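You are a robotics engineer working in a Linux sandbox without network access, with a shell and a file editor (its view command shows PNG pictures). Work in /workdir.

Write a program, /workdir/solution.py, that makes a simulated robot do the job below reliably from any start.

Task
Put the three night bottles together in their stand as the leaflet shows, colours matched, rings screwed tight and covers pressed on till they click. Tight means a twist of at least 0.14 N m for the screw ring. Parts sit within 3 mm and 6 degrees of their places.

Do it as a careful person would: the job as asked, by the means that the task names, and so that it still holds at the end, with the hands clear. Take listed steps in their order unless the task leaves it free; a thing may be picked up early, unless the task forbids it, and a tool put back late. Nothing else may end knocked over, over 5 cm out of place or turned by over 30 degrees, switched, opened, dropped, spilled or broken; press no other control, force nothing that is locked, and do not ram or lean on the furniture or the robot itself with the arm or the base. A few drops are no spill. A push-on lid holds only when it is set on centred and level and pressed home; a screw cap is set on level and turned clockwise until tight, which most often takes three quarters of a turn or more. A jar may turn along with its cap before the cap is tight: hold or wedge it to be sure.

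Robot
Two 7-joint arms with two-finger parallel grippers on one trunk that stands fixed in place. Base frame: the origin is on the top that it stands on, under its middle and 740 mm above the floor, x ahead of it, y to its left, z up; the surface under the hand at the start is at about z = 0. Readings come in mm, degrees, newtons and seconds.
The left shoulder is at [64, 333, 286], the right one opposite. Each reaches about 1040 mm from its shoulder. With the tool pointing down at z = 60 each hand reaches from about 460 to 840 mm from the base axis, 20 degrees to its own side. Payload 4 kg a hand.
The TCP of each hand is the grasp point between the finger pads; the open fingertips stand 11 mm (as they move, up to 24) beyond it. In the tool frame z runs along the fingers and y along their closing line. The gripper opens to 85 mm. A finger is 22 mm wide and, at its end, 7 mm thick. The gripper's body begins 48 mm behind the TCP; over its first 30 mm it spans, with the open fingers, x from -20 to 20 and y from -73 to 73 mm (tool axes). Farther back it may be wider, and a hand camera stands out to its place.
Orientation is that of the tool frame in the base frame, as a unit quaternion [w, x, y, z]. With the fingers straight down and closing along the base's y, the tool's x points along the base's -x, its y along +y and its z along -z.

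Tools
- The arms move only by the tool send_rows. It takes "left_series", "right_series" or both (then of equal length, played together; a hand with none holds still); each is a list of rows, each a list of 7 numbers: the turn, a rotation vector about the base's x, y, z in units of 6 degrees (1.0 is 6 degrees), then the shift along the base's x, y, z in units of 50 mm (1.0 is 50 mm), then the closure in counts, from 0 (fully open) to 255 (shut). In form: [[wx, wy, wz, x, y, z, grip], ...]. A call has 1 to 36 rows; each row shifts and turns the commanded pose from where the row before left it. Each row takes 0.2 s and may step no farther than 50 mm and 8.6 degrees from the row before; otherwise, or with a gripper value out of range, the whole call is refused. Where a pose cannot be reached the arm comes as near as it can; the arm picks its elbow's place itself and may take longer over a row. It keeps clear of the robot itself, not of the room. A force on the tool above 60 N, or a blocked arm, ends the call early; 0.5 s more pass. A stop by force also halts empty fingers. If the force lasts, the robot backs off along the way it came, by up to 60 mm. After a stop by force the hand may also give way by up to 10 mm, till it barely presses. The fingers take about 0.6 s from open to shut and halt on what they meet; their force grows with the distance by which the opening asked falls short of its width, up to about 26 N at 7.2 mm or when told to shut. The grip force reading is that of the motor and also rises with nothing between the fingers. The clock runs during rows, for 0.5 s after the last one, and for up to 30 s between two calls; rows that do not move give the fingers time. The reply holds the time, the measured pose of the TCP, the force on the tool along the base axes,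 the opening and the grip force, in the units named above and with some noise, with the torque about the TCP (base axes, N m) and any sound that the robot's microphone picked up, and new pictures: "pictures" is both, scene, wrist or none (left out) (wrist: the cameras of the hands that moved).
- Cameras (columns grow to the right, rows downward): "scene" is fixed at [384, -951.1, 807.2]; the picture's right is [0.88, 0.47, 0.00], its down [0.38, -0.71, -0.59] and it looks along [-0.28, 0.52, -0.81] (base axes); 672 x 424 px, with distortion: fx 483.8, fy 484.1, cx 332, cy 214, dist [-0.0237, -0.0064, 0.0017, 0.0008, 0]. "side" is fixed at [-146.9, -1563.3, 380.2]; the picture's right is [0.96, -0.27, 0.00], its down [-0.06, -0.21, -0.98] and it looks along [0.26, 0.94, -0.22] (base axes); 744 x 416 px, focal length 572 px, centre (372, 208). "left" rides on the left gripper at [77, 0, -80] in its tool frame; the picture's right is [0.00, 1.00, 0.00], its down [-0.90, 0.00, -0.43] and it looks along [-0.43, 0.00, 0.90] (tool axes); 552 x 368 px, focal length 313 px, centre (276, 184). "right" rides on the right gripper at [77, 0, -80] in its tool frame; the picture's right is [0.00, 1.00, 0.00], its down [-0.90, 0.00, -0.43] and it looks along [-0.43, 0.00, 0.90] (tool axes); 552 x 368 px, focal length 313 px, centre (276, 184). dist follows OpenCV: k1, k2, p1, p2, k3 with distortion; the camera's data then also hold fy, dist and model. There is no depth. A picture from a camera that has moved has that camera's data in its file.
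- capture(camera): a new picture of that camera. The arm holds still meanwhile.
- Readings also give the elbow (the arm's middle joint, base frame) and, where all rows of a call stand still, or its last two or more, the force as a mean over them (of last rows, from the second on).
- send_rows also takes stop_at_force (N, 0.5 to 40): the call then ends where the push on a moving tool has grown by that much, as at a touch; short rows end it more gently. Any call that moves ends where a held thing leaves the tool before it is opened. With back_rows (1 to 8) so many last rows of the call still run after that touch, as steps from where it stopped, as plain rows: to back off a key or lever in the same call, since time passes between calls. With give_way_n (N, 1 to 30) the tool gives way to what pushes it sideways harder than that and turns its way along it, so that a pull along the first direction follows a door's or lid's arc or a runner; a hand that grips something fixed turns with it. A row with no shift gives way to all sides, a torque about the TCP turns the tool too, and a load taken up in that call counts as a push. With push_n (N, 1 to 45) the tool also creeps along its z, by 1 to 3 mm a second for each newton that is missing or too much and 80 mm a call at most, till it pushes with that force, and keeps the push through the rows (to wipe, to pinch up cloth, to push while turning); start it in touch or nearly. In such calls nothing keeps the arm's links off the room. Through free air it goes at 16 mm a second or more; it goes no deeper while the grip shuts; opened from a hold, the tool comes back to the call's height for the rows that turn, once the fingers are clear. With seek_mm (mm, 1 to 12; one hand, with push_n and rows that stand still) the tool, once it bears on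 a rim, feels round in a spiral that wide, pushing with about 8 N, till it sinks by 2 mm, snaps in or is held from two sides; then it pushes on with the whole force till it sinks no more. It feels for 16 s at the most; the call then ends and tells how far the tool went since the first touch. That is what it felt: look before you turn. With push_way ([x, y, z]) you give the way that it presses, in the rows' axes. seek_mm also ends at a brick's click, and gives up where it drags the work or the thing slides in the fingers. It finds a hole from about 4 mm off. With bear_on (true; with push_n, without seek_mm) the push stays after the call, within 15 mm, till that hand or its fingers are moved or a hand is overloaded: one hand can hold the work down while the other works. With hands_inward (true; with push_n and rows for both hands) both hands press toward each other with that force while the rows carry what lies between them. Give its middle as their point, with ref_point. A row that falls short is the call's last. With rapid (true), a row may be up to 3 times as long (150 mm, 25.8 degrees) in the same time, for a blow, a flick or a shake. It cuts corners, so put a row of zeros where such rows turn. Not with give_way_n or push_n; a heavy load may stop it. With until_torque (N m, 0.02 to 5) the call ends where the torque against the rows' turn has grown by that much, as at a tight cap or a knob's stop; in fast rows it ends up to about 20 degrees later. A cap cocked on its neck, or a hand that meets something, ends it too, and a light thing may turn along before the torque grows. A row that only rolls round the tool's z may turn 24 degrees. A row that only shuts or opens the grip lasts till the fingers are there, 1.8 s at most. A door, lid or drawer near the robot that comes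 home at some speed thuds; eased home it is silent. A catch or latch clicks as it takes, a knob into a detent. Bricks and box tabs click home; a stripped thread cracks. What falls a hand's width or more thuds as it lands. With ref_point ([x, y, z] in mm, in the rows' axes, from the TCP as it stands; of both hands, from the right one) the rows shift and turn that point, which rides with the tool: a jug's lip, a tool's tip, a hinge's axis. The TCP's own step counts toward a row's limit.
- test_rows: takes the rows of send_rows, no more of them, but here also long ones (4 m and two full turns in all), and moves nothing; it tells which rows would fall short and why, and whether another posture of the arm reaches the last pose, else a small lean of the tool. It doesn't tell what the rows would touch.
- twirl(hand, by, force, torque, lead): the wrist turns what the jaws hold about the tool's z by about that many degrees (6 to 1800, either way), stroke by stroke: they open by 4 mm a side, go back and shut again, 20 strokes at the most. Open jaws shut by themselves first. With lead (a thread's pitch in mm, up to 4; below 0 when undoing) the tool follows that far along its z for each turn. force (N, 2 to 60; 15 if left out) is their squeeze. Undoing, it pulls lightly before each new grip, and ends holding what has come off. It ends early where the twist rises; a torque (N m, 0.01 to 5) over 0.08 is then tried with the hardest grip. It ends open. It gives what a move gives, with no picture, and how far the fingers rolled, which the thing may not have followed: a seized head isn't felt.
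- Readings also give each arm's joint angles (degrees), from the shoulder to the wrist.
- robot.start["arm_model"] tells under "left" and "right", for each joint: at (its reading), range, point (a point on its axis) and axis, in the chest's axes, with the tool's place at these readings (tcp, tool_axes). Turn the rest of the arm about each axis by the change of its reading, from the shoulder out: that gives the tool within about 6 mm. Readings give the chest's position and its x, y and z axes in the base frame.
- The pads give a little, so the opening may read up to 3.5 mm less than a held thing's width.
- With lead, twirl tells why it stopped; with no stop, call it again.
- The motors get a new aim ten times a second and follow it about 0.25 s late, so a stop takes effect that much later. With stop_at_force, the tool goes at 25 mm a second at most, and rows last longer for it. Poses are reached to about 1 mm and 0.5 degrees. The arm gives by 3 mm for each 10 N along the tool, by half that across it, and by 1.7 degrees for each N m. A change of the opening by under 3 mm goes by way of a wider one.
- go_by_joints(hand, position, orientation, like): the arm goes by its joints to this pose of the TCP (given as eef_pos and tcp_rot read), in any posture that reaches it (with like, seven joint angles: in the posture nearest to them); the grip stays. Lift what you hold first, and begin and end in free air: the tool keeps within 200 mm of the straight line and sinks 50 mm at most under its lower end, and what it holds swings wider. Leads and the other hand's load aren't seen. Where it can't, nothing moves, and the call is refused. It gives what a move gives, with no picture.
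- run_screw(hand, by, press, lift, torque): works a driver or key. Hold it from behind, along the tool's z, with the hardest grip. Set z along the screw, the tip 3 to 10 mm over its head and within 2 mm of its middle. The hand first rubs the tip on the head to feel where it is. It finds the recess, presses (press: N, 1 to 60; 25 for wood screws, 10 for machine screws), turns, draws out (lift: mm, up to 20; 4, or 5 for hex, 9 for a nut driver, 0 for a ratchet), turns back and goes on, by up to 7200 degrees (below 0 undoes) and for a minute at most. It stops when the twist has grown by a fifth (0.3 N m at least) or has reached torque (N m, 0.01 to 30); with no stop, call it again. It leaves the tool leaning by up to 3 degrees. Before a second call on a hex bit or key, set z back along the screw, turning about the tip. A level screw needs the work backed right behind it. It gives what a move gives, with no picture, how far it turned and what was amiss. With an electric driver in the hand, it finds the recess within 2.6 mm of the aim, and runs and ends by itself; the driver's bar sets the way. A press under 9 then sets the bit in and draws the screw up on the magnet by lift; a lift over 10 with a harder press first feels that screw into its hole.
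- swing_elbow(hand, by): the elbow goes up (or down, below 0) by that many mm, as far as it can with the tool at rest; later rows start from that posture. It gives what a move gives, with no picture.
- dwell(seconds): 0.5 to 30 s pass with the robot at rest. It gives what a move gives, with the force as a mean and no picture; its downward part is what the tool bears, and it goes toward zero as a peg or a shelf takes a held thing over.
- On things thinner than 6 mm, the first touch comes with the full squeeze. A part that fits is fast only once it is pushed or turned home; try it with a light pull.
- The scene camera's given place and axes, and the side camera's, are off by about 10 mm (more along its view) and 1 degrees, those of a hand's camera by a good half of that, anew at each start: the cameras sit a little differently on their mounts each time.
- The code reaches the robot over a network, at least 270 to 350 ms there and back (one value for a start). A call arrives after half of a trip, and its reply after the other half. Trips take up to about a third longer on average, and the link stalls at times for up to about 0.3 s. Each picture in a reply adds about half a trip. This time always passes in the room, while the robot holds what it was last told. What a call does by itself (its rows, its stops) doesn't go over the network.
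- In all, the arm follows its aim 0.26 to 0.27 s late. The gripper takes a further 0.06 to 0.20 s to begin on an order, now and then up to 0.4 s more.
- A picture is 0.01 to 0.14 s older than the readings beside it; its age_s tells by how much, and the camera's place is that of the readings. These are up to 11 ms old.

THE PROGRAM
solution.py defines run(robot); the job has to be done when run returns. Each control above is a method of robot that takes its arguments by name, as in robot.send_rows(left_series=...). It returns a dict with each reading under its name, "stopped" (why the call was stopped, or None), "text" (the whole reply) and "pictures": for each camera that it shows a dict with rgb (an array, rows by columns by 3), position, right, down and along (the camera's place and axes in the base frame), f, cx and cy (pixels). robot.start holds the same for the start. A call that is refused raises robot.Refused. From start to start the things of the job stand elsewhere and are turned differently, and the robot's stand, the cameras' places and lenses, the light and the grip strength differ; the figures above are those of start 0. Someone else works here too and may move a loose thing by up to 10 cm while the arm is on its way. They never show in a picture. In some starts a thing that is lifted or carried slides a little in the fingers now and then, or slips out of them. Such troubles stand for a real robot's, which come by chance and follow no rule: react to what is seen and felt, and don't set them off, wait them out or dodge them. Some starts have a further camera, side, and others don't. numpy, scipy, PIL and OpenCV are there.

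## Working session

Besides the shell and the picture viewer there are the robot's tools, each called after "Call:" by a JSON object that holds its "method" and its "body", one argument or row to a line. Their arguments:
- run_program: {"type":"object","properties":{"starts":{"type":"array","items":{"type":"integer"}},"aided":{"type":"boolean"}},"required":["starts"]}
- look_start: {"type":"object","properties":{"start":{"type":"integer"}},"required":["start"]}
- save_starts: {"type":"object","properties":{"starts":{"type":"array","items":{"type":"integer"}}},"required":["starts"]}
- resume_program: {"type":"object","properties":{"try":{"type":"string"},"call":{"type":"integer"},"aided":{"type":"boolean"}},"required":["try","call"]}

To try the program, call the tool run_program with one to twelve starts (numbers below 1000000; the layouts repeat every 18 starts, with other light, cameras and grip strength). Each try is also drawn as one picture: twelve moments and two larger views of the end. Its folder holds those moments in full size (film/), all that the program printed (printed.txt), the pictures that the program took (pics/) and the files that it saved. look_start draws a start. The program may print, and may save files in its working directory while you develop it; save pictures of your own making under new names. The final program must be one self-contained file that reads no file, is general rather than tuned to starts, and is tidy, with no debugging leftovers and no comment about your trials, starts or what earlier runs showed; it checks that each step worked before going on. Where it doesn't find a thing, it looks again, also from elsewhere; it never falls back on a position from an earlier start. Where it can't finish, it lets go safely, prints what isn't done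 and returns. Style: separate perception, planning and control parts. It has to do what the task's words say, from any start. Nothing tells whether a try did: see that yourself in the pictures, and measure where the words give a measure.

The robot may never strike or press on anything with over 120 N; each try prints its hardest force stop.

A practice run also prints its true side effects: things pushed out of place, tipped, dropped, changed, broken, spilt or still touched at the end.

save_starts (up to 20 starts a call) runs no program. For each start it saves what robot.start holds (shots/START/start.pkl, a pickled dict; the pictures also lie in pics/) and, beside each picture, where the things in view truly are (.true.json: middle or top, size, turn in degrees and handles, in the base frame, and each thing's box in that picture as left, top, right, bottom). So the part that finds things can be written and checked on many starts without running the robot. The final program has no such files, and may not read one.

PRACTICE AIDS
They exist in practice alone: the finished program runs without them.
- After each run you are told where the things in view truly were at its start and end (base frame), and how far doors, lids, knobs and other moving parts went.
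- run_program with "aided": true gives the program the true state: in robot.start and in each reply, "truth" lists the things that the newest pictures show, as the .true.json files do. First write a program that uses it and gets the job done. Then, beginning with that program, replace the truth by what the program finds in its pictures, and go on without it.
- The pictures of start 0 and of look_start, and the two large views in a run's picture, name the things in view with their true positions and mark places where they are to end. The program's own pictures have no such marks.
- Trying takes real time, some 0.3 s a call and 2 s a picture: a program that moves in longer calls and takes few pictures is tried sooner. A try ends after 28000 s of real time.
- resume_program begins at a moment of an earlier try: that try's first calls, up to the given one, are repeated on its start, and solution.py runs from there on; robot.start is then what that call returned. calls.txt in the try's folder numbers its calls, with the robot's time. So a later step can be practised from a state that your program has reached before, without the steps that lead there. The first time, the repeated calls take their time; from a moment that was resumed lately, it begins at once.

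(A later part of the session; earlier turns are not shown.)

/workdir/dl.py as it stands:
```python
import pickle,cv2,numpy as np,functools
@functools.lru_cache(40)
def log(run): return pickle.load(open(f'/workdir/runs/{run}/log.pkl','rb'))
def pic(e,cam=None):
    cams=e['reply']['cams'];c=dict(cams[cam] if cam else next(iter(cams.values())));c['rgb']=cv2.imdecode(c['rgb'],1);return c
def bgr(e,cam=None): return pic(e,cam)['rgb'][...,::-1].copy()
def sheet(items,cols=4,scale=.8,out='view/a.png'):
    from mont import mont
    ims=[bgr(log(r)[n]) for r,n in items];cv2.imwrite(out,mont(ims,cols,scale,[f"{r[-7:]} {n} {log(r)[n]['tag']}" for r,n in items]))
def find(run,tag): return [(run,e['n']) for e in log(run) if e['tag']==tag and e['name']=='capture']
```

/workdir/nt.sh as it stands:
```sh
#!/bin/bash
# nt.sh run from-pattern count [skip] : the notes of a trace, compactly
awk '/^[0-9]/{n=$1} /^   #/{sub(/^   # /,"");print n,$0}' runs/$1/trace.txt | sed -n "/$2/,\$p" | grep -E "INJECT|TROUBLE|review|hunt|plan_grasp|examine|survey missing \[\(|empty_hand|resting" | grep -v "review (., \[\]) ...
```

Call:
{"method": "run_program", "body": {
  "starts": [0,1,2,5,8,9,10,11],
  "aided": true
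}}

```text
start 0: the program ran to its end; ended at 1036 s after 463 calls; force stops 0; side effects: none; picture: runs/025_start0/film.png
truly, at the start (base frame, mm): bottle stand middle [185.0, -344.0, 16.0], turned -98.0 degrees; night bottle middle [170.0, -54.0, 57.0], turned -90.0 degrees; vent tube middle [261.0, 23.0, 55.0], turned -90.0 degrees; silicone teat middle [122.0, -556.0, 23.0], turned -90.0 degrees; night bottle middle [170.0, -130.0, 57.0], turned -90.0 degrees; vent tube middle [262.0, -53.0, 55.0], turned -90.0 degrees; silicone teat middle [122.0, -632.0, 23.0], turned -90.0 degrees; night bottle middle [169.0, 22.0, 57.0], turned -90.0 degrees; vent tube middle [262.0, -129.0, 55.0], turned -90.0 degrees; silicone teat middle [121.0, -708.0, 23.0], turned -90.0 degrees; screw ring middle [196.0, -708.0, 14.0], turned 90.0 degrees; teat cover middle [272.0, -632.0, 28.0], turned 90.0 degrees; screw ring middle [197.0, -556.0, 14.0], turned 90.0 degrees; teat cover middle [271.0, -708.0, 28.0], turned 90.0 degrees; screw ring middle [197.0, -632.0, 14.0], turned 90.0 degrees; teat cover middle [272.0, -556.0, 28.0], turned 90.0 degrees
truly, at the end (base frame, mm): bottle stand middle [185.0, -345.0, 16.0], turned -98.0 degrees; night bottle middle [197.0, -257.0, 61.0], turned -162.0 degrees; vent tube middle [173.0, -432.0, 82.0], turned 159.0 degrees; silicone teat middle [196.0, -257.0, 135.0], turned 1.0 degrees; night bottle middle [186.0, -345.0, 61.0], turned -163.0 degrees; vent tube middle [186.0, -345.0, 82.0], turned -157.0 degrees; silicone teat middle [186.0, -345.0, 135.0], turned -34.0 degrees; night bottle middle [173.0, -432.0, 61.0], turned 147.0 degrees; vent tube middle [197.0, -257.0, 82.0], turned -112.0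 degrees; silicone teat middle [173.0, -432.0, 135.0], turned -68.0 degrees; screw ring middle [197.0, -257.0, 112.0], turned 57.0 degrees; teat cover middle [197.0, -257.0, 137.0], turned 146.0 degrees; screw ring middle [186.0, -345.0, 112.0], turned 16.0 degrees; teat cover middle [186.0, -345.0, 137.0], turned 145.0 degrees; screw ring middle [173.0, -432.0, 112.0], turned -22.0 degrees; teat cover middle [173.0, -432.0, 137.0], turned 95.0 degrees
INJECT ('carry', 'bottle', 0) [169.4 -54.7 177.8]
Setback with the bottle for the yellow well: the held thing left the tool.
Setback with the teat for the red well: it is no longer where it was.
INJECT ('carry', 'cover', 0) [ 273.  -634.5  165.5]
Setback with the cover for the yellow well: the held thing left the tool.
Setback with the cover for the yellow well: it has to be taken up afresh.
sim 1036 calls 464 real 1208 MB 302

start 1: the program ran to its end; ended at 949 s after 435 calls; force stops 0; side effects: none; picture: runs/025_start1/film.png
truly, at the start (base frame, mm): bottle stand middle [182.0, -341.0, 16.0], turned -89.0 degrees; night bottle middle [156.0, -42.0, 57.0], turned -93.0 degrees; vent tube middle [252.0, 28.0, 55.0], turned -93.0 degrees; silicone teat middle [110.0, -557.0, 23.0], turned -88.0 degrees; night bottle middle [151.0, -118.0, 57.0], turned -93.0 degrees; vent tube middle [247.0, -48.0, 55.0], turned -93.0 degrees; silicone teat middle [112.0, -633.0, 23.0], turned -88.0 degrees; night bottle middle [160.0, 33.0, 57.0], turned -93.0 degrees; vent tube middle [243.0, -124.0, 55.0], turned -93.0 degrees; silicone teat middle [114.0, -709.0, 23.0], turned -88.0 degrees; screw ring middle [189.0, -706.0, 14.0], turned 92.0 degrees; teat cover middle [262.0, -628.0, 28.0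], turned 92.0 degrees; screw ring middle [185.0, -555.0, 14.0], turned 92.0 degrees; teat cover middle [264.0, -704.0, 28.0], turned 92.0 degrees; screw ring middle [187.0, -631.0, 14.0], turned 92.0 degrees; teat cover middle [260.0, -552.0, 28.0], turned 92.0 degrees
truly, at the end (base frame, mm): bottle stand middle [182.0, -341.0, 16.0], turned -89.0 degrees; night bottle middle [180.0, -252.0, 61.0], turned -139.0 degrees; vent tube middle [184.0, -429.0, 82.0], turned 160.0 degrees; silicone teat middle [180.0, -252.0, 135.0], turned 15.0 degrees; night bottle middle [182.0, -340.0, 61.0], turned -175.0 degrees; vent tube middle [182.0, -340.0, 82.0], turned -163.0 degrees; silicone teat middle [182.0, -340.0, 135.0], turned -26.0 degrees; night bottle middle [184.0, -429.0, 61.0], turned 148.0 degrees; vent tube middle [181.0, -252.0, 82.0], turned -151.0 degrees; silicone teat middle [184.0, -429.0, 135.0], turned -55.0 degrees; screw ring middle [180.0, -252.0, 112.0], turned 136.0 degrees; teat cover middle [180.0, -252.0, 137.0], turned -178.0 degrees; screw ring middle [182.0, -340.0, 112.0], turned 17.0 degrees; teat cover middle [182.0, -340.0, 137.0], turned 146.0 degrees; screw ring middle [184.0, -429.0, 112.0], turned -14.0 degrees; teat cover middle [184.0, -429.0, 137.0], turned 103.0 degrees
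INJECT ('carry', 'vent', 0) [ 242.8 -119.2  180.7]
Setback with the vent for the yellow well: the held thing left the tool.
INJECT ('carry', 'ring', 0) [ 187.7 -706.8  149.9]
Setback with the ring for the yellow well: the held thing left the tool.
sim 949 calls 436 real 1161 MB 311

start 2: the program ran to its end; ended at 993 s after 448 calls; force stops 0; side effects: none; picture: runs/025_start2/film.png
truly, at the start (base frame, mm): bottle stand middle [191.0, -341.0, 16.0], turned -100.0 degrees; night bottle middle [173.0, -49.0, 57.0], turned -89.0 degrees; vent tube middle [263.0, 28.0, 55.0], turned -89.0 degrees; silicone teat middle [126.0, -553.0, 23.0], turned -89.0 degrees; night bottle middle [174.0, -125.0, 57.0], turned -89.0 degrees; vent tube middle [265.0, -48.0, 55.0], turned -89.0 degrees; silicone teat middle [128.0, -629.0, 23.0], turned -89.0 degrees; night bottle middle [171.0, 27.0, 57.0], turned -89.0 degrees; vent tube middle [266.0, -124.0, 55.0], turned -89.0 degrees; silicone teat middle [130.0, -705.0, 23.0], turned -89.0 degrees; screw ring middle [205.0, -704.0, 14.0], turned 91.0 degrees; teat cover middle [278.0, -626.0, 28.0], turned 91.0 degrees; screw ring middle [201.0, -552.0, 14.0], turned 91.0 degrees; teat cover middle [280.0, -702.0, 28.0], turned 91.0 degrees; screw ring middle [203.0, -628.0, 14.0], turned 91.0 degrees; teat cover middle [276.0, -550.0, 28.0], turned 91.0 degrees
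truly, at the end (base frame, mm): bottle stand middle [191.0, -341.0, 16.0], turned -100.0 degrees; night bottle middle [207.0, -254.0, 61.0], turned -134.0 degrees; vent tube middle [176.0, -428.0, 82.0], turned 163.0 degrees; silicone teat middle [206.0, -254.0, 135.0], turned 29.0 degrees; night bottle middle [192.0, -341.0, 61.0], turned -163.0 degrees; vent tube middle [191.0, -341.0, 82.0], turned -158.0 degrees; silicone teat middle [191.0, -341.0, 135.0], turned -19.0 degrees; night bottle middle [176.0, -428.0, 61.0], turned 146.0 degrees; vent tube middle [206.0, -254.0, 82.0], turned -117.0 degrees; silicone teat middle [176.0, -428.0, 135.0], turned -58.0 degrees; screw ring middle [207.0, -254.0, 112.0], turned 58.0 degrees; teat cover middle [207.0, -254.0, 137.0], turned 175.0 degrees; screw ring middle [192.0, -341.0, 112.0], turned 17.0 degrees; teat cover middle [192.0, -341.0, 137.0], turned 173.0 degrees; screw ring middle [176.0, -428.0, 112.0], turned -27.0 degrees; teat cover middle [176.0, -428.0, 137.0], turned 98.0 degrees
INJECT ('carry', 'teat', 0) [ 128.1 -554.2   94.8]
Setback with the teat for the yellow well: the held thing left the tool.
INJECT ('carry', 'cover', 1) [ 306.2 -516.   219.3]
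Setback with the cover for the red well: the held thing left the tool.
Setback with the cover for the red well: it has to be taken up afresh.
sim 993 calls 449 real 1186 MB 315

start 5: the program ran to its end; ended at 1128 s after 485 calls; force stops 0; side effects: none; picture: runs/025_start5/film.png
truly, at the start (base frame, mm): bottle stand middle [190.0, -327.0, 16.0], turned -91.0 degrees; night bottle middle [168.0, -18.0, 57.0], turned -91.0 degrees; vent tube middle [261.0, 57.0, 55.0], turned -91.0 degrees; silicone teat middle [82.0, -549.0, 23.0], turned -88.0 degrees; night bottle middle [167.0, -94.0, 57.0], turned -91.0 degrees; vent tube middle [260.0, -19.0, 55.0], turned -91.0 degrees; silicone teat middle [85.0, -625.0, 23.0], turned -88.0 degrees; night bottle middle [169.0, 58.0, 57.0], turned -91.0 degrees; vent tube middle [259.0, -95.0, 55.0], turned -91.0 degrees; silicone teat middle [88.0, -701.0, 23.0], turned -88.0 degrees; screw ring middle [163.0, -698.0, 14.0], turned 92.0 degrees; teat cover middle [235.0, -619.0, 28.0], turned 92.0 degrees; screw ring middle [157.0, -546.0, 14.0], turned 92.0 degrees; teat cover middle [238.0, -694.0, 28.0], turned 92.0 degrees; screw ring middle [160.0, -622.0, 14.0], turned 92.0 degrees; teat cover middle [232.0, -543.0, 28.0], turned 92.0 degrees
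truly, at the end (base frame, mm): bottle stand middle [190.0, -327.0, 16.0], turned -92.0 degrees; night bottle middle [193.0, -239.0, 61.0], turned -135.0 degrees; vent tube middle [188.0, -413.0, 82.0], turned 166.0 degrees; silicone teat middle [193.0, -239.0, 135.0], turned 24.0 degrees; night bottle middle [190.0, -327.0, 61.0], turned 11.0 degrees; vent tube middle [190.0, -327.0, 82.0], turned -157.0 degrees; silicone teat middle [190.0, -327.0, 135.0], turned -10.0 degrees; night bottle middle [188.0, -414.0, 61.0], turned 153.0 degrees; vent tube middle [193.0, -239.0, 82.0], turned -110.0 degrees; silicone teat middle [188.0, -413.0, 135.0], turned -48.0 degrees; screw ring middle [193.0, -239.0, 112.0], turned 67.0 degrees; teat cover middle [193.0, -239.0, 137.0], turned -171.0 degrees; screw ring middle [190.0, -327.0, 112.0], turned 20.0 degrees; teat cover middle [190.0, -327.0, 137.0], turned 162.0 degrees; screw ring middle [188.0, -414.0, 112.0], turned 81.0 degrees; teat cover middle [188.0, -414.0, 137.0], turned 103.0 degrees
INJECT ('carry', 'bottle', 1) [ 223.9 -231.2  240.5]
Setback with the bottle for the red well: the held thing left the tool.
Setback with the bottle for the red well: it has to be taken up afresh.
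INJECT ('carry', 'ring', 2) [ 162.8 -621.8  198.3]
Setback with the ring for the purple well: the held thing left the tool.
sim 1128 calls 486 real 1339 MB 318

start 8: the program ran to its end; ended at 1740 s after 649 calls; force stops 0; side effects: none; picture: runs/025_start8/film.png
truly, at the start (base frame, mm): bottle stand middle [194.0, -317.0, 16.0], turned -91.0 degrees; night bottle middle [149.0, -30.0, 57.0], turned -88.0 degrees; vent tube middle [238.0, 49.0, 55.0], turned -88.0 degrees; silicone teat middle [68.0, -578.0, 23.0], turned -77.0 degrees; night bottle middle [151.0, -106.0, 57.0], turned -88.0 degrees; vent tube middle [241.0, -27.0, 55.0], turned -88.0 degrees; silicone teat middle [85.0, -652.0, 23.0], turned -77.0 degrees; night bottle middle [146.0, 46.0, 57.0], turned -88.0 degrees; vent tube middle [243.0, -103.0, 55.0], turned -88.0 degrees; silicone teat middle [102.0, -726.0, 23.0], turned -77.0 degrees; screw ring middle [175.0, -709.0, 14.0], turned 103.0 degrees; teat cover middle [231.0, -618.0, 28.0], turned 103.0 degrees; screw ring middle [141.0, -561.0, 14.0], turned 103.0 degrees; teat cover middle [248.0, -692.0, 28.0], turned 103.0 degrees; screw ring middle [158.0, -635.0, 14.0], turned 103.0 degrees; teat cover middle [214.0, -544.0, 28.0], turned 103.0 degrees
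truly, at the end (base frame, mm): bottle stand middle [194.0, -318.0, 16.0], turned -91.0 degrees; night bottle middle [197.0, -230.0, 61.0], turned -133.0 degrees; vent tube middle [194.0, -537.0, 42.0], turned 149.0 degrees; silicone teat middle [196.0, -229.0, 135.0], turned 40.0 degrees; night bottle middle [194.0, -318.0, 61.0], turned -158.0 degrees; vent tube middle [194.0, -318.0, 82.0], turned -153.0 degrees; silicone teat middle [335.0, -792.0, 19.0], turned 128.0 degrees; night bottle middle [193.0, -406.0, 61.0], turned 164.0 degrees; vent tube middle [197.0, -230.0, 82.0], turned -114.0 degrees; silicone teat middle [194.0, -318.0, 135.0], turned 0.0 degrees; screw ring middle [197.0, -230.0, 112.0], turned 154.0 degrees; teat cover middle [197.0, -230.0, 137.0], turned -159.0 degrees; screw ring middle [194.0, -318.0, 112.0], turned 154.0 degrees; teat cover middle [194.0, -318.0, 137.0], turned 170.0 degrees; screw ring middle [159.0, -635.0, 14.0], turned 103.0 degrees; teat cover middle [214.0, -555.0, 28.0], turned 111.0 degrees
INJECT ('carry', 'vent', 2) [ 236.7 -391.1  260.5]
Setback with the vent for the purple well: the held thing left the tool.
Setback with the vent for the purple well: the fingers can't get at it.
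Setback with the vent for the purple well: the fingers can't get at it.
Setback with the vent for the purple well: the fingers can't get at it.
Setback with the vent for the purple well: the fingers can't get at it.
Setback with the vent for the purple well: the fingers can't get at it.
Setback with the vent for the purple well: the fingers can't get at it.
Setback with the vent for the purple well: the fingers can't get at it.
INJECT ('carry', 'teat', 1) [ 233.8 -494.6  200.9]
Setback with the teat for the red well: the held thing left the tool.
Setback with the teat for the red well: it has to be taken up afresh.
Setback with the vent for the purple well: the fingers can't get at it.
Setback with the vent for the purple well: the fingers can't get at it.
Setback with the vent for the purple well: the fingers can't get at it.
Setback with the vent for the purple well: the fingers can't get at it.
Not done: the purple bottle, as its vent could not be fitted: the fingers can't get at it.
sim 1740 calls 650 real 2050 MB 359

start 9: the program ran to its end; ended at 1074 s after 478 calls; force stops 0; side effects: none; picture: runs/025_start9/film.png
truly, at the start (base frame, mm): bottle stand middle [177.0, -338.0, 16.0], turned -86.0 degrees; night bottle middle [154.0, -30.0, 57.0], turned -89.0 degrees; vent tube middle [244.0, 48.0, 55.0], turned -89.0 degrees; silicone teat middle [126.0, -557.0, 23.0], turned -88.0 degrees; night bottle middle [156.0, -106.0, 57.0], turned -89.0 degrees; vent tube middle [246.0, -28.0, 55.0], turned -89.0 degrees; silicone teat middle [128.0, -633.0, 23.0], turned -88.0 degrees; night bottle middle [152.0, 46.0, 57.0], turned -89.0 degrees; vent tube middle [248.0, -104.0, 55.0], turned -89.0 degrees; silicone teat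 middle [131.0, -709.0, 23.0], turned -88.0 degrees; screw ring middle [206.0, -707.0, 14.0], turned 92.0 degrees; teat cover middle [278.0, -629.0, 28.0], turned 92.0 degrees; screw ring middle [201.0, -555.0, 14.0], turned 92.0 degrees; teat cover middle [281.0, -705.0, 28.0], turned 92.0 degrees; screw ring middle [203.0, -631.0, 14.0], turned 92.0 degrees; teat cover middle [276.0, -553.0, 28.0], turned 92.0 degrees
truly, at the end (base frame, mm): bottle stand middle [177.0, -338.0, 16.0], turned -86.0 degrees; night bottle middle [172.0, -250.0, 61.0], turned -134.0 degrees; vent tube middle [183.0, -425.0, 82.0], turned 161.0 degrees; silicone teat middle [172.0, -250.0, 135.0], turned 9.0 degrees; night bottle middle [177.0, -339.0, 61.0], turned -170.0 degrees; vent tube middle [178.0, -338.0, 82.0], turned -169.0 degrees; silicone teat middle [178.0, -339.0, 135.0], turned -32.0 degrees; night bottle middle [183.0, -425.0, 61.0], turned 42.0 degrees; vent tube middle [172.0, -250.0, 82.0], turned -109.0 degrees; silicone teat middle [184.0, -426.0, 135.0], turned -54.0 degrees; screw ring middle [172.0, -250.0, 112.0], turned 65.0 degrees; teat cover middle [172.0, -250.0, 137.0], turned -179.0 degrees; screw ring middle [177.0, -339.0, 112.0], turned 10.0 degrees; teat cover middle [177.0, -339.0, 137.0], turned 108.0 degrees; screw ring middle [183.0, -425.0, 112.0], turned -19.0 degrees; teat cover middle [183.0, -425.0, 137.0], turned 103.0 degrees
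INJECT ('carry', 'bottle', 2) [255.8 -40.7 238.6]
Setback with the bottle for the purple well: the held thing left the tool.
INJECT ('hover', 'cover', 1) [ 185.9 -338.   173. ]
Setback with the cover for the red well: the held thing left the tool.
Setback with the cover for the red well: there is no room for the hand at its place.
sim 1074 calls 479 real 1257 MB 320

start 10: the program ran to its end; ended at 1662 s after 713 calls; force stops 0; side effects: none; picture: runs/025_start10/film.png
truly, at the start (base frame, mm): bottle stand middle [187.0, -335.0, 16.0], turned -82.0 degrees; night bottle middle [166.0, -2.0, 57.0], turned -94.0 degrees; vent tube middle [264.0, 66.0, 55.0], turned -94.0 degrees; silicone teat middle [73.0, -573.0, 23.0], turned -86.0 degrees; night bottle middle [160.0, -78.0, 57.0], turned -94.0 degrees; vent tube middle [258.0, -9.0, 55.0], turned -94.0 degrees; silicone teat middle [78.0, -649.0, 23.0], turned -86.0 degrees; night bottle middle [172.0, 73.0, 57.0], turned -94.0 degrees; vent tube middle [252.0, -85.0, 55.0], turned -94.0 degrees; silicone teat middle [83.0, -725.0, 23.0], turned -86.0 degrees; screw ring middle [158.0, -720.0, 14.0], turned 94.0 degrees; teat cover middle [228.0, -639.0, 28.0], turned 94.0 degrees; screw ring middle [148.0, -568.0, 14.0], turned 94.0 degrees; teat cover middle [233.0, -715.0, 28.0], turned 94.0 degrees; screw ring middle [153.0, -644.0, 14.0], turned 94.0 degrees; teat cover middle [223.0, -563.0, 28.0], turned 94.0 degrees
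truly, at the end (base frame, mm): bottle stand middle [188.0, -335.0, 16.0], turned -82.0 degrees; night bottle middle [176.0, -247.0, 61.0], turned -140.0 degrees; vent tube middle [200.0, -422.0, 82.0], turned 163.0 degrees; silicone teat middle [176.0, -246.0, 135.0], turned 22.0 degrees; night bottle middle [189.0, -334.0, 61.0], turned -168.0 degrees; vent tube middle [188.0, -334.0, 82.0], turned -160.0 degrees; silicone teat middle [189.0, -334.0, 135.0], turned -6.0 degrees; night bottle middle [200.0, -421.0, 61.0], turned 151.0 degrees; vent tube middle [176.0, -247.0, 82.0], turned -121.0 degrees; silicone teat middle [200.0, -422.0, 135.0], turned 49.0 degrees; screw ring middle [176.0, -247.0, 112.0], turned 149.0 degrees; teat cover middle [176.0, -247.0, 137.0], turned -170.0 degrees; screw ring middle [189.0, -334.0, 112.0], turned 21.0 degrees; teat cover middle [189.0, -334.0, 137.0], turned 161.0 degrees; screw ring middle [200.0, -421.0, 112.0], turned 75.0 degrees; teat cover middle [200.0, -421.0, 137.0], turned 169.0 degrees
INJECT ('carry', 'teat', 2) [ 214.5 -462.8  200.8]
Setback with the teat for the purple well: the held thing left the tool.
Setback with the teat for the purple well: it has to be taken up afresh.
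INJECT ('carry', 'cover', 2) [ 203.  -428.   220.2]
Setback with the cover for the purple well: the held thing left the tool.
Setback with the cover for the purple well: it has to be taken up afresh.
Setback with the cover for the purple well: it has to be taken up afresh.
Setback with the cover for the purple well: it has to be taken up afresh.
Setback with the cover for the purple well: it has to be taken up afresh.
Setback with the cover for the purple well: it has to be taken up afresh.
Setback with the cover for the purple well: it has to be taken up afresh.
Setback with the cover for the purple well: it has to be taken up afresh.
Setback with the cover for the purple well: it has to be taken up afresh.
Setback with the cover for the purple well: it has to be taken up afresh.
Setback with the cover for the purple well: it doesn't click.
sim 1662 calls 714 real 2088 MB 353

start 11: the program ran to its end; ended at 1009 s after 437 calls; force stops 0; side effects: none; picture: runs/025_start11/film.png
truly, at the start (base frame, mm): bottle stand middle [195.0, -343.0, 16.0], turned -78.0 degrees; night bottle middle [175.0, 4.0, 57.0], turned -89.0 degrees; vent tube middle [266.0, 82.0, 55.0], turned -89.0 degrees; silicone teat middle [77.0, -562.0, 23.0], turned -87.0 degrees; night bottle middle [177.0, -72.0, 57.0], turned -89.0 degrees; vent tube middle [267.0, 6.0, 55.0], turned -89.0 degrees; silicone teat middle [81.0, -638.0, 23.0], turned -87.0 degrees; night bottle middle [174.0, 80.0, 57.0], turned -89.0 degrees; vent tube middle [269.0, -70.0, 55.0], turned -89.0 degrees; silicone teat middle [84.0, -714.0, 23.0], turned -87.0 degrees; screw ring middle [159.0, -710.0, 14.0], turned 93.0 degrees; teat cover middle [231.0, -631.0, 28.0],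 turned 93.0 degrees; screw ring middle [152.0, -558.0, 14.0], turned 93.0 degrees; teat cover middle [234.0, -707.0, 28.0], turned 93.0 degrees; screw ring middle [156.0, -634.0, 14.0], turned 93.0 degrees; teat cover middle [227.0, -555.0, 28.0], turned 93.0 degrees
truly, at the end (base frame, mm): bottle stand middle [195.0, -343.0, 16.0], turned -78.0 degrees; night bottle middle [177.0, -256.0, 61.0], turned -138.0 degrees; vent tube middle [214.0, -429.0, 82.0], turned 168.0 degrees; silicone teat middle [176.0, -256.0, 135.0], turned 19.0 degrees; night bottle middle [196.0, -342.0, 61.0], turned -169.0 degrees; vent tube middle [196.0, -342.0, 82.0], turned -52.0 degrees; silicone teat middle [196.0, -342.0, 135.0], turned -15.0 degrees; night bottle middle [213.0, -429.0, 61.0], turned 161.0 degrees; vent tube middle [176.0, -256.0, 82.0], turned -122.0 degrees; silicone teat middle [214.0, -429.0, 135.0], turned -41.0 degrees; screw ring middle [177.0, -256.0, 112.0], turned 140.0 degrees; teat cover middle [177.0, -256.0, 137.0], turned 7.0 degrees; screw ring middle [196.0, -342.0, 112.0], turned 13.0 degrees; teat cover middle [196.0, -342.0, 137.0], turned 154.0 degrees; screw ring middle [213.0, -429.0, 112.0], turned 85.0 degrees; teat cover middle [213.0, -429.0, 137.0], turned 115.0 degrees
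INJECT ('carry', 'vent', 1) [ 288.5 -238.7  258.4]
Setback with the vent for the red well: the held thing left the tool.
INJECT ('carry', 'cover', 0) [ 250.3 -299.7  200.5]
Setback with the cover for the yellow well: the held thing left the tool.
sim 1009 calls 438 real 1177 MB 290
```

```bash
cd /workdir; ./nt.sh 025_start10 "INJECT drop ('carry', 'cover'" 70; echo; ./nt.sh 025_start8 "INJECT drop ('carry', 'vent'" 14
```

```text
412 INJECT drop ('carry', 'cover', 2, 0.92) purple cover [203. -428. 220.2]
414 TROUBLE hover the held thing left the tool
435 review (4, ['purple cover [203.2 -428.9 132.9] 51 err=[0.8 -0.1 -0.5] tilt=51.5/52'])
435 hunt ['purple cover [209.8 -446.1 147.5] 51']
435 G True low=9 az=110 lean=26 slant=25
439 examine True purple cover err=[1. -0.5 -0.8] tilt=50.6/52
458 review (4, ['purple cover [205. -428.9 133.5] 52 err=[0.1 -0.5 -0.2] tilt=52.4/53'])
458 G True low=9 az=109 lean=27 slant=25
463 examine True purple cover err=[0.2 -1. -0.5] tilt=52.2/53
481 review (4, ['purple cover [205.9 -429.5 134.3] 55 err=[0.4 -0.3 -0.3] tilt=55.1/56'])
481 G True low=9 az=113 lean=30 slant=25
485 examine True purple cover err=[0.7 -0.6 -0.7] tilt=55.0/56
503 review (4, ['purple cover [206.9 -428.6 134.5] 55 err=[1.1 -0.6 -0.1] tilt=55.2/55'])
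503 G True low=9 az=112 lean=30 slant=25
507 examine True purple cover err=[1.3 -1. -0.6] tilt=54.4/55
525 review (4, ['purple cover [206.6 -428.2 134.1] 54 err=[0.9 -0.7 0. ] tilt=53.8/54'])
525 G True low=9 az=113 lean=29 slant=25
529 examine True purple cover err=[0.8 -1.1 -0.2] tilt=52.6/54
547 review (4, ['purple cover [206.2 -427.7 133.8] 53 err=[0.7 -0.9 -0. ] tilt=52.9/53'])
547 G True low=9 az=114 lean=28 slant=25
551 examine True purple cover err=[0.7 -1.2 -0. ] tilt=51.4/53
569 review (4, ['purple cover [205.3 -427. 132.5] 50 err=[1. -0.2 -0.2] tilt=49.6/50'])
569 G True low=9 az=115 lean=25 slant=25
573 examine True purple cover err=[1.2 -0.5 -0.8] tilt=49.9/50
591 review (4, ['purple cover [205.2 -427.2 132.7] 50 err=[0.9 -0.4 -0.2] tilt=49.9/50'])
591 G True low=9 az=115 lean=25 slant=25
595 examine True purple cover err=[1.1 -0.5 -0.6] tilt=49.3/50
613 review (4, ['purple cover [205.4 -427.3 132.8] 50 err=[0.7 -0.4 -0.2] tilt=50.4/51'])
613 G True low=9 az=115 lean=26 slant=25
617 examine True purple cover err=[0.8 -0.8 -0.5] tilt=50.2/51
635 review (4, ['purple cover [205.9 -427.3 133.3] 52 err=[1.3 0.1 -0.3] tilt=52.1/52'])
635 G True low=9 az=115 lean=27 slant=25
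639 examine True purple cover err=[1.1 -0.5 -0.2] tilt=50.2/52
656 TROUBLE click it doesn't click
685 review (4, ['purple cover [204.1 -425.1 120.8] 28 err=[0.3 -0.4 -0.6] tilt=28.3/29'])
685 hunt ['purple cover [213.3 -431.4 141.4] 28']
685 G True low=9 az=-39 lean=43 slant=15
692 examine True purple cover err=[0.7 -0.5 -0. ] tilt=28.3/29

117 INJECT drop ('carry', 'vent', 2, 0.9) vent [236.7 -391.1 260.5]
119 TROUBLE hover the held thing left the tool
144 hunt ['vent [199.3 -534.4 42. ] 137']
144 plan_grasp None
169 hunt ['vent [199.3 -534.2 41.6] 137']
169 plan_grasp None
198 hunt ['vent [199.3 -534.3 41.8] 137']
198 plan_grasp None
227 hunt ['vent [199.1 -534.4 41.8] 137']
227 plan_grasp None
254 hunt ['vent [199.2 -534.3 41.9] 137']
254 plan_grasp None
287 hunt ['vent [199.3 -534.4 41.7] 137']
287 plan_grasp None
```

View /workdir/runs/025_start8/film.png

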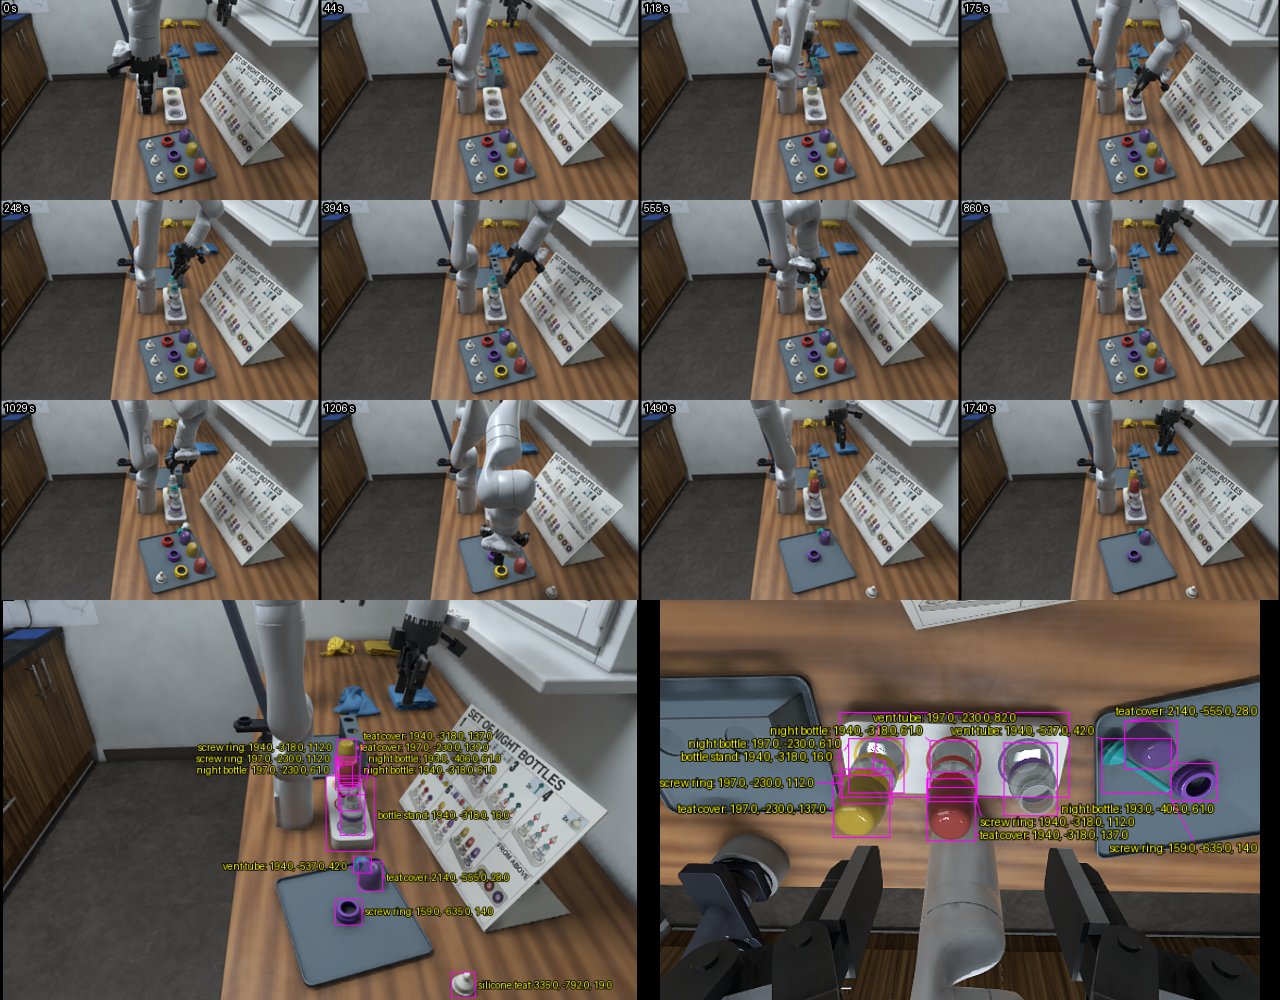

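```bash
cd /workdir && awk '/^[0-9]/{n=$1} n>=436 && n<=462' runs/025_start10/trace.txt | cut -c1-210; echo ...; awk '/^[0-9]/{n=$1} n>=639 && n<=660' runs/025_start10/trace.txt | cut -c1-210
```

```text
436 [1041s/1236] look_closely send  p=[220.8, -473.4, 292.4] F=[0.8, -0.4, 0.2] w=61.1 q3=-14.2  
437 pic look_closely
438 [1043s/1239] look_closely send  p=[221.3, -471.6, 204.6] F=[-0.7, 0.1, 0.9] w=61.1 q3=-13.9  
439 pic look_closely
   # examine True purple cover err=[ 1.  -0.5 -0.8] tilt=50.6/52
440 [1047s/1242] pick send {'stop_at_force': 5.0} p=[214.3, -455.5, 162.6] F=[0.3, 0.7, 0.2] w=61.1 q3=-14.1  
441 [1049s/1243] pick send {'stop_at_force': 5.0} p=[213.1, -450.8, 153.3] F=[-0.9, 0.1, -0.2] w=61.1 q3=-14.1  
442 [1051s/1246] pick send  p=[212.7, -451.5, 153.4] F=[-1.0, 0.4, -0.1] w=49.3 q3=-14.0  
443 [1052s/1248] lift_free send  p=[213.2, -452.1, 166.4] F=[0.2, -0.7, 0.8] w=49.3 q3=-14.1  
444 pic measure_held
   # follow sup=0.68 d=[0.4 1.5 1.9] turn=0.6
   # measure_held [4.3 0.6 6.9] err=[ 0.5 -0.7  0.6] tilt=50.4/51
445 [1055s/1253] lift_free send {'stop_at_force': 4.0} p=[212.9, -451.7, 153.6] F=[0.3, -0.4, 0.2] w=49.3 q3=-14.0 stopped in row 4 (right hand): the force on the tool changed by as much as  
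446 [1057s/1258] lift_free send {'push_n': 8.0} p=[212.8, -451.9, 152.9] F=[-0.7, 0.9, 7.7] w=49.3 q3=-13.9  
   # lift_free False
447 [1060s/1264] release send {'push_n': 14.0} p=[212.8, -452.1, 152.6] F=[-1.3, -0.7, 15.6] w=49.3 q3=-13.9  
448 [1062s/1271] release send {'push_n': 22.0} p=[213.1, -452.8, 151.9] F=[-1.9, 0.5, 23.2] w=49.3 q3=-13.9  
449 [1064s/1274] release send  p=[213.1, -451.9, 207.4] F=[0.4, -0.6, 0.5] w=61.0 q3=-14.2  
450 pic confirm
   # follow sup=0.47 d=[  2.2  -4.8 -11.1] turn=12.3
451 [1073s/1284] review send  p=[174.4, -463.4, 242.2] F=[-0.8, -0.2, 0.7] w=61.0 q3=12.4  
452 [1074s/1285] review send  p=[174.4, -463.3, 242.1] F=[0.3, -0.3, 0.0] w=61.0 q3=12.4  
453 [1075s/1286] review send  p=[172.1, -462.9, 238.9] F=[-0.1, 0.2, 0.2] w=61.0 q3=12.7  
454 pic review
455 [1080s/1292] review send  p=[239.6, -448.3, 237.8] F=[0.5, -1.1, -0.5] w=61.0 q3=-12.8  
456 pic review
457 [1084s/1295] review send  p=[226.2, -381.1, 238.2] F=[-1.1, 0.0, -0.6] w=61.0 q3=-32.8  
458 pic review
   # pin_down 0.73 (array([ 211.1, -446.5,  147.8]), 52)
   # review (4, ['purple cover [ 205.  -428.9  133.5] 52 err=[ 0.1 -0.5 -0.2] tilt=52.4/53'])
   # confirm ['err=[ 0.1 -0.5 -0.2] tilt=52.4/53']
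   # ===== cover purple
   # plan_grasp direct=True low=9 az=109 lean=27 slant=25
459 [1093s/1307] look_closely send  p=[219.1, -476.8, 289.7] F=[-0.4, -0.2, -0.6] w=61.0 q3=-17.9  
460 [1094s/1307] look_closely send  p=[221.2, -475.3, 292.7] F=[-0.1, -0.5, 0.0] w=61.0 q3=-18.0  
461 pic look_closely
462 [1097s/1310] look_closely send  p=[222.8, -474.2, 203.7] F=[0.6, 0.5, -0.4] w=61.0 q3=-17.5  
...
639 pic look_closely
   # examine True purple cover err=[ 1.1 -0.5 -0.2] tilt=50.2/52
640 [1513s/1908] pick send {'stop_at_force': 5.0} p=[219.5, -453.9, 161.2] F=[0.0, 0.1, -0.1] w=60.7 q3=-24.6  
641 [1514s/1909] pick send {'stop_at_force': 5.0} p=[216.8, -448.5, 153.0] F=[-0.5, -0.4, -0.8] w=60.7 q3=-24.6  
642 [1516s/1911] pick send  p=[216.6, -448.6, 153.0] F=[-0.4, 0.6, 0.1] w=47.6 q3=-24.6  
643 [1518s/1913] lift_free send  p=[216.2, -449.4, 166.0] F=[0.2, 0.2, 0.4] w=47.6 q3=-24.8  
644 pic measure_held
   # follow sup=0.71 d=[0.3 1.5 1. ] turn=0.6
   # measure_held [3.6 0.6 6.3] err=[ 0.6 -1.1  0. ] tilt=50.3/51
645 [1521s/1920] lift_free send {'stop_at_force': 4.0} p=[217.1, -447.6, 153.4] F=[0.7, 0.3, 0.2] w=47.6 q3=-24.6 stopped in row 4 (right hand): the force on the tool changed by as much as  
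646 [1523s/1927] lift_free send {'push_n': 8.0} p=[217.8, -448.4, 152.9] F=[1.5, -1.2, 7.6] w=47.6 q3=-24.5  
   # lift_free False
647 [1525s/1934] release send {'push_n': 14.0} p=[217.6, -448.3, 152.5] F=[-0.1, -1.0, 14.6] w=47.6 q3=-24.5  
648 [1527s/1942] release send {'push_n': 22.0} p=[217.6, -448.4, 152.2] F=[-2.1, -0.9, 21.6] w=47.6 q3=-24.5  
649 [1529s/1945] release send  p=[216.3, -449.0, 207.7] F=[-1.0, -0.2, 0.4] w=60.4 q3=-25.3  
650 pic confirm
   # follow sup=0.50 d=[ 1.9  1.9 -3.4] turn=4.2
   # confirm ['err=[-11.9  20.6 -14. ] tilt=4.2/52']
   # ===== cover purple
651 [1538s/1954] click send  p=[198.7, -418.6, 215.1] F=[0.7, 0.5, 0.4] w=0.1 q3=-15.8  
652 [1541s/1958] click send {'stop_at_force': 4.0} p=[198.8, -418.7, 186.2] F=[0.1, 0.6, 0.5] w=0.1 q3=-16.0 stopped in row 9 (right hand): the force on the tool changed by as much as  
653 [1543s/1964] click send {'push_n': 22.0} p=[199.7, -419.3, 183.8] F=[-1.3, 2.1, 20.8] w=0.1 q3=-16.0  
654 [1545s/1970] click send {'push_n': 30.0} p=[200.4, -418.8, 180.2] F=[-1.0, 2.2, 20.7] w=0.1 q3=-16.1  
655 [1548s/1975] click send  p=[202.8, -420.9, 203.6] F=[-0.3, -0.7, -0.8] w=59.9 q3=-15.9  
656 pic sunk_to
   # sunk_to False err=[-11.7  11.1  -4.5] tilt=0.0/30
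   # TROUBLE click it doesn't click
657 [1551s/1981] advance send  p=[203.3, -421.4, 254.9] F=[-0.8, 0.9, -0.5] w=59.9 q3=-15.4  
658 [1552s/1982] advance send  p=[202.1, -419.3, 258.9] F=[0.5, -0.6, 0.4] w=59.9 q3=-15.2  
   # ===== cover purple
659 [1553s/1984] empty_hand send  p=[202.2, -419.4, 258.8] F=[-0.8, -0.7, 0.5] w=59.9 q3=-15.2  
660 [1557s/1987] survey send  p=[298.6, -635.2, 334.8] F=[-0.4, -0.4, 0.2] w=59.9 q3=-3.7  
```

```bash
cd /workdir && python3 -c "
from dl import *
r='025_start10'
L=[x for x in find(r,'look_closely')+find(r,'lift_free')+find(r,'release')+find(r,'advance')+find(r,'hover') if 436<=x[1]<=458 or 636<=x[1]<=660]
L.sort(key=lambda x:x[1]);print([x[1] for x in L]);sheet(L[:12],cols=4,scale=.7)"
```

```text
[437, 439, 637, 639]
```

```bash
cd /workdir && cat replay.py | head -40; python3 -c "
from dl import *
r='025_start10'
sheet([(r,n) for n in (439,444,450,650)],cols=2,scale=1.)"
```

```text
"""Replays a logged try through the program that made it (or the present one) up to a call."""
import sys,pickle,cv2,numpy as np,glob,time
from dl import log
class Halt(BaseException):pass
class Replay:
    class Refused(Exception):pass
    def __init__(s,run,upto,quiet=True):
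        s.L=log(run);s.i=0;s.upto=upto;s.start=s._r(s.L[0]);s.last=s.start;s.tag='';s.log=[];s.t0=time.time();s.quiet=quiet
    def _r(s,e):
        r=dict(e['reply']);r['pictures']={k:{**v,'rgb':cv2.imdecode(v['rgb'],1)} for k,v in r['cams'].items()};return r
    def note(s,*a):
        if not s.quiet:print(s.i,*a)
    def save(s):pass
    def __getattr__(s,name):
        def call(**kw):
            s.i+=1
            if s.i>s.upto or s.i>=len(s.L):raise Halt
            assert s.L[s.i]['name']==name,(s.i,name,s.L[s.i]['name'])
            s.last=s._r(s.L[s.i]);return s.last
        return call
def replay(run,upto,own=True,quiet=True):
    G={'__name__':'sol'};import types;m=types.ModuleType('sol');sys.modules['sol']=m;G=m.__dict__
    exec(compile(open(f'/workdir/runs/{run}/solution.py' if own else '/workdir/solution.py').read(),'solution.py','exec'),G)
    try:G['run'](Replay(run,upto,quiet))
    except Halt:pass
    return G['_R'][-1],G
```

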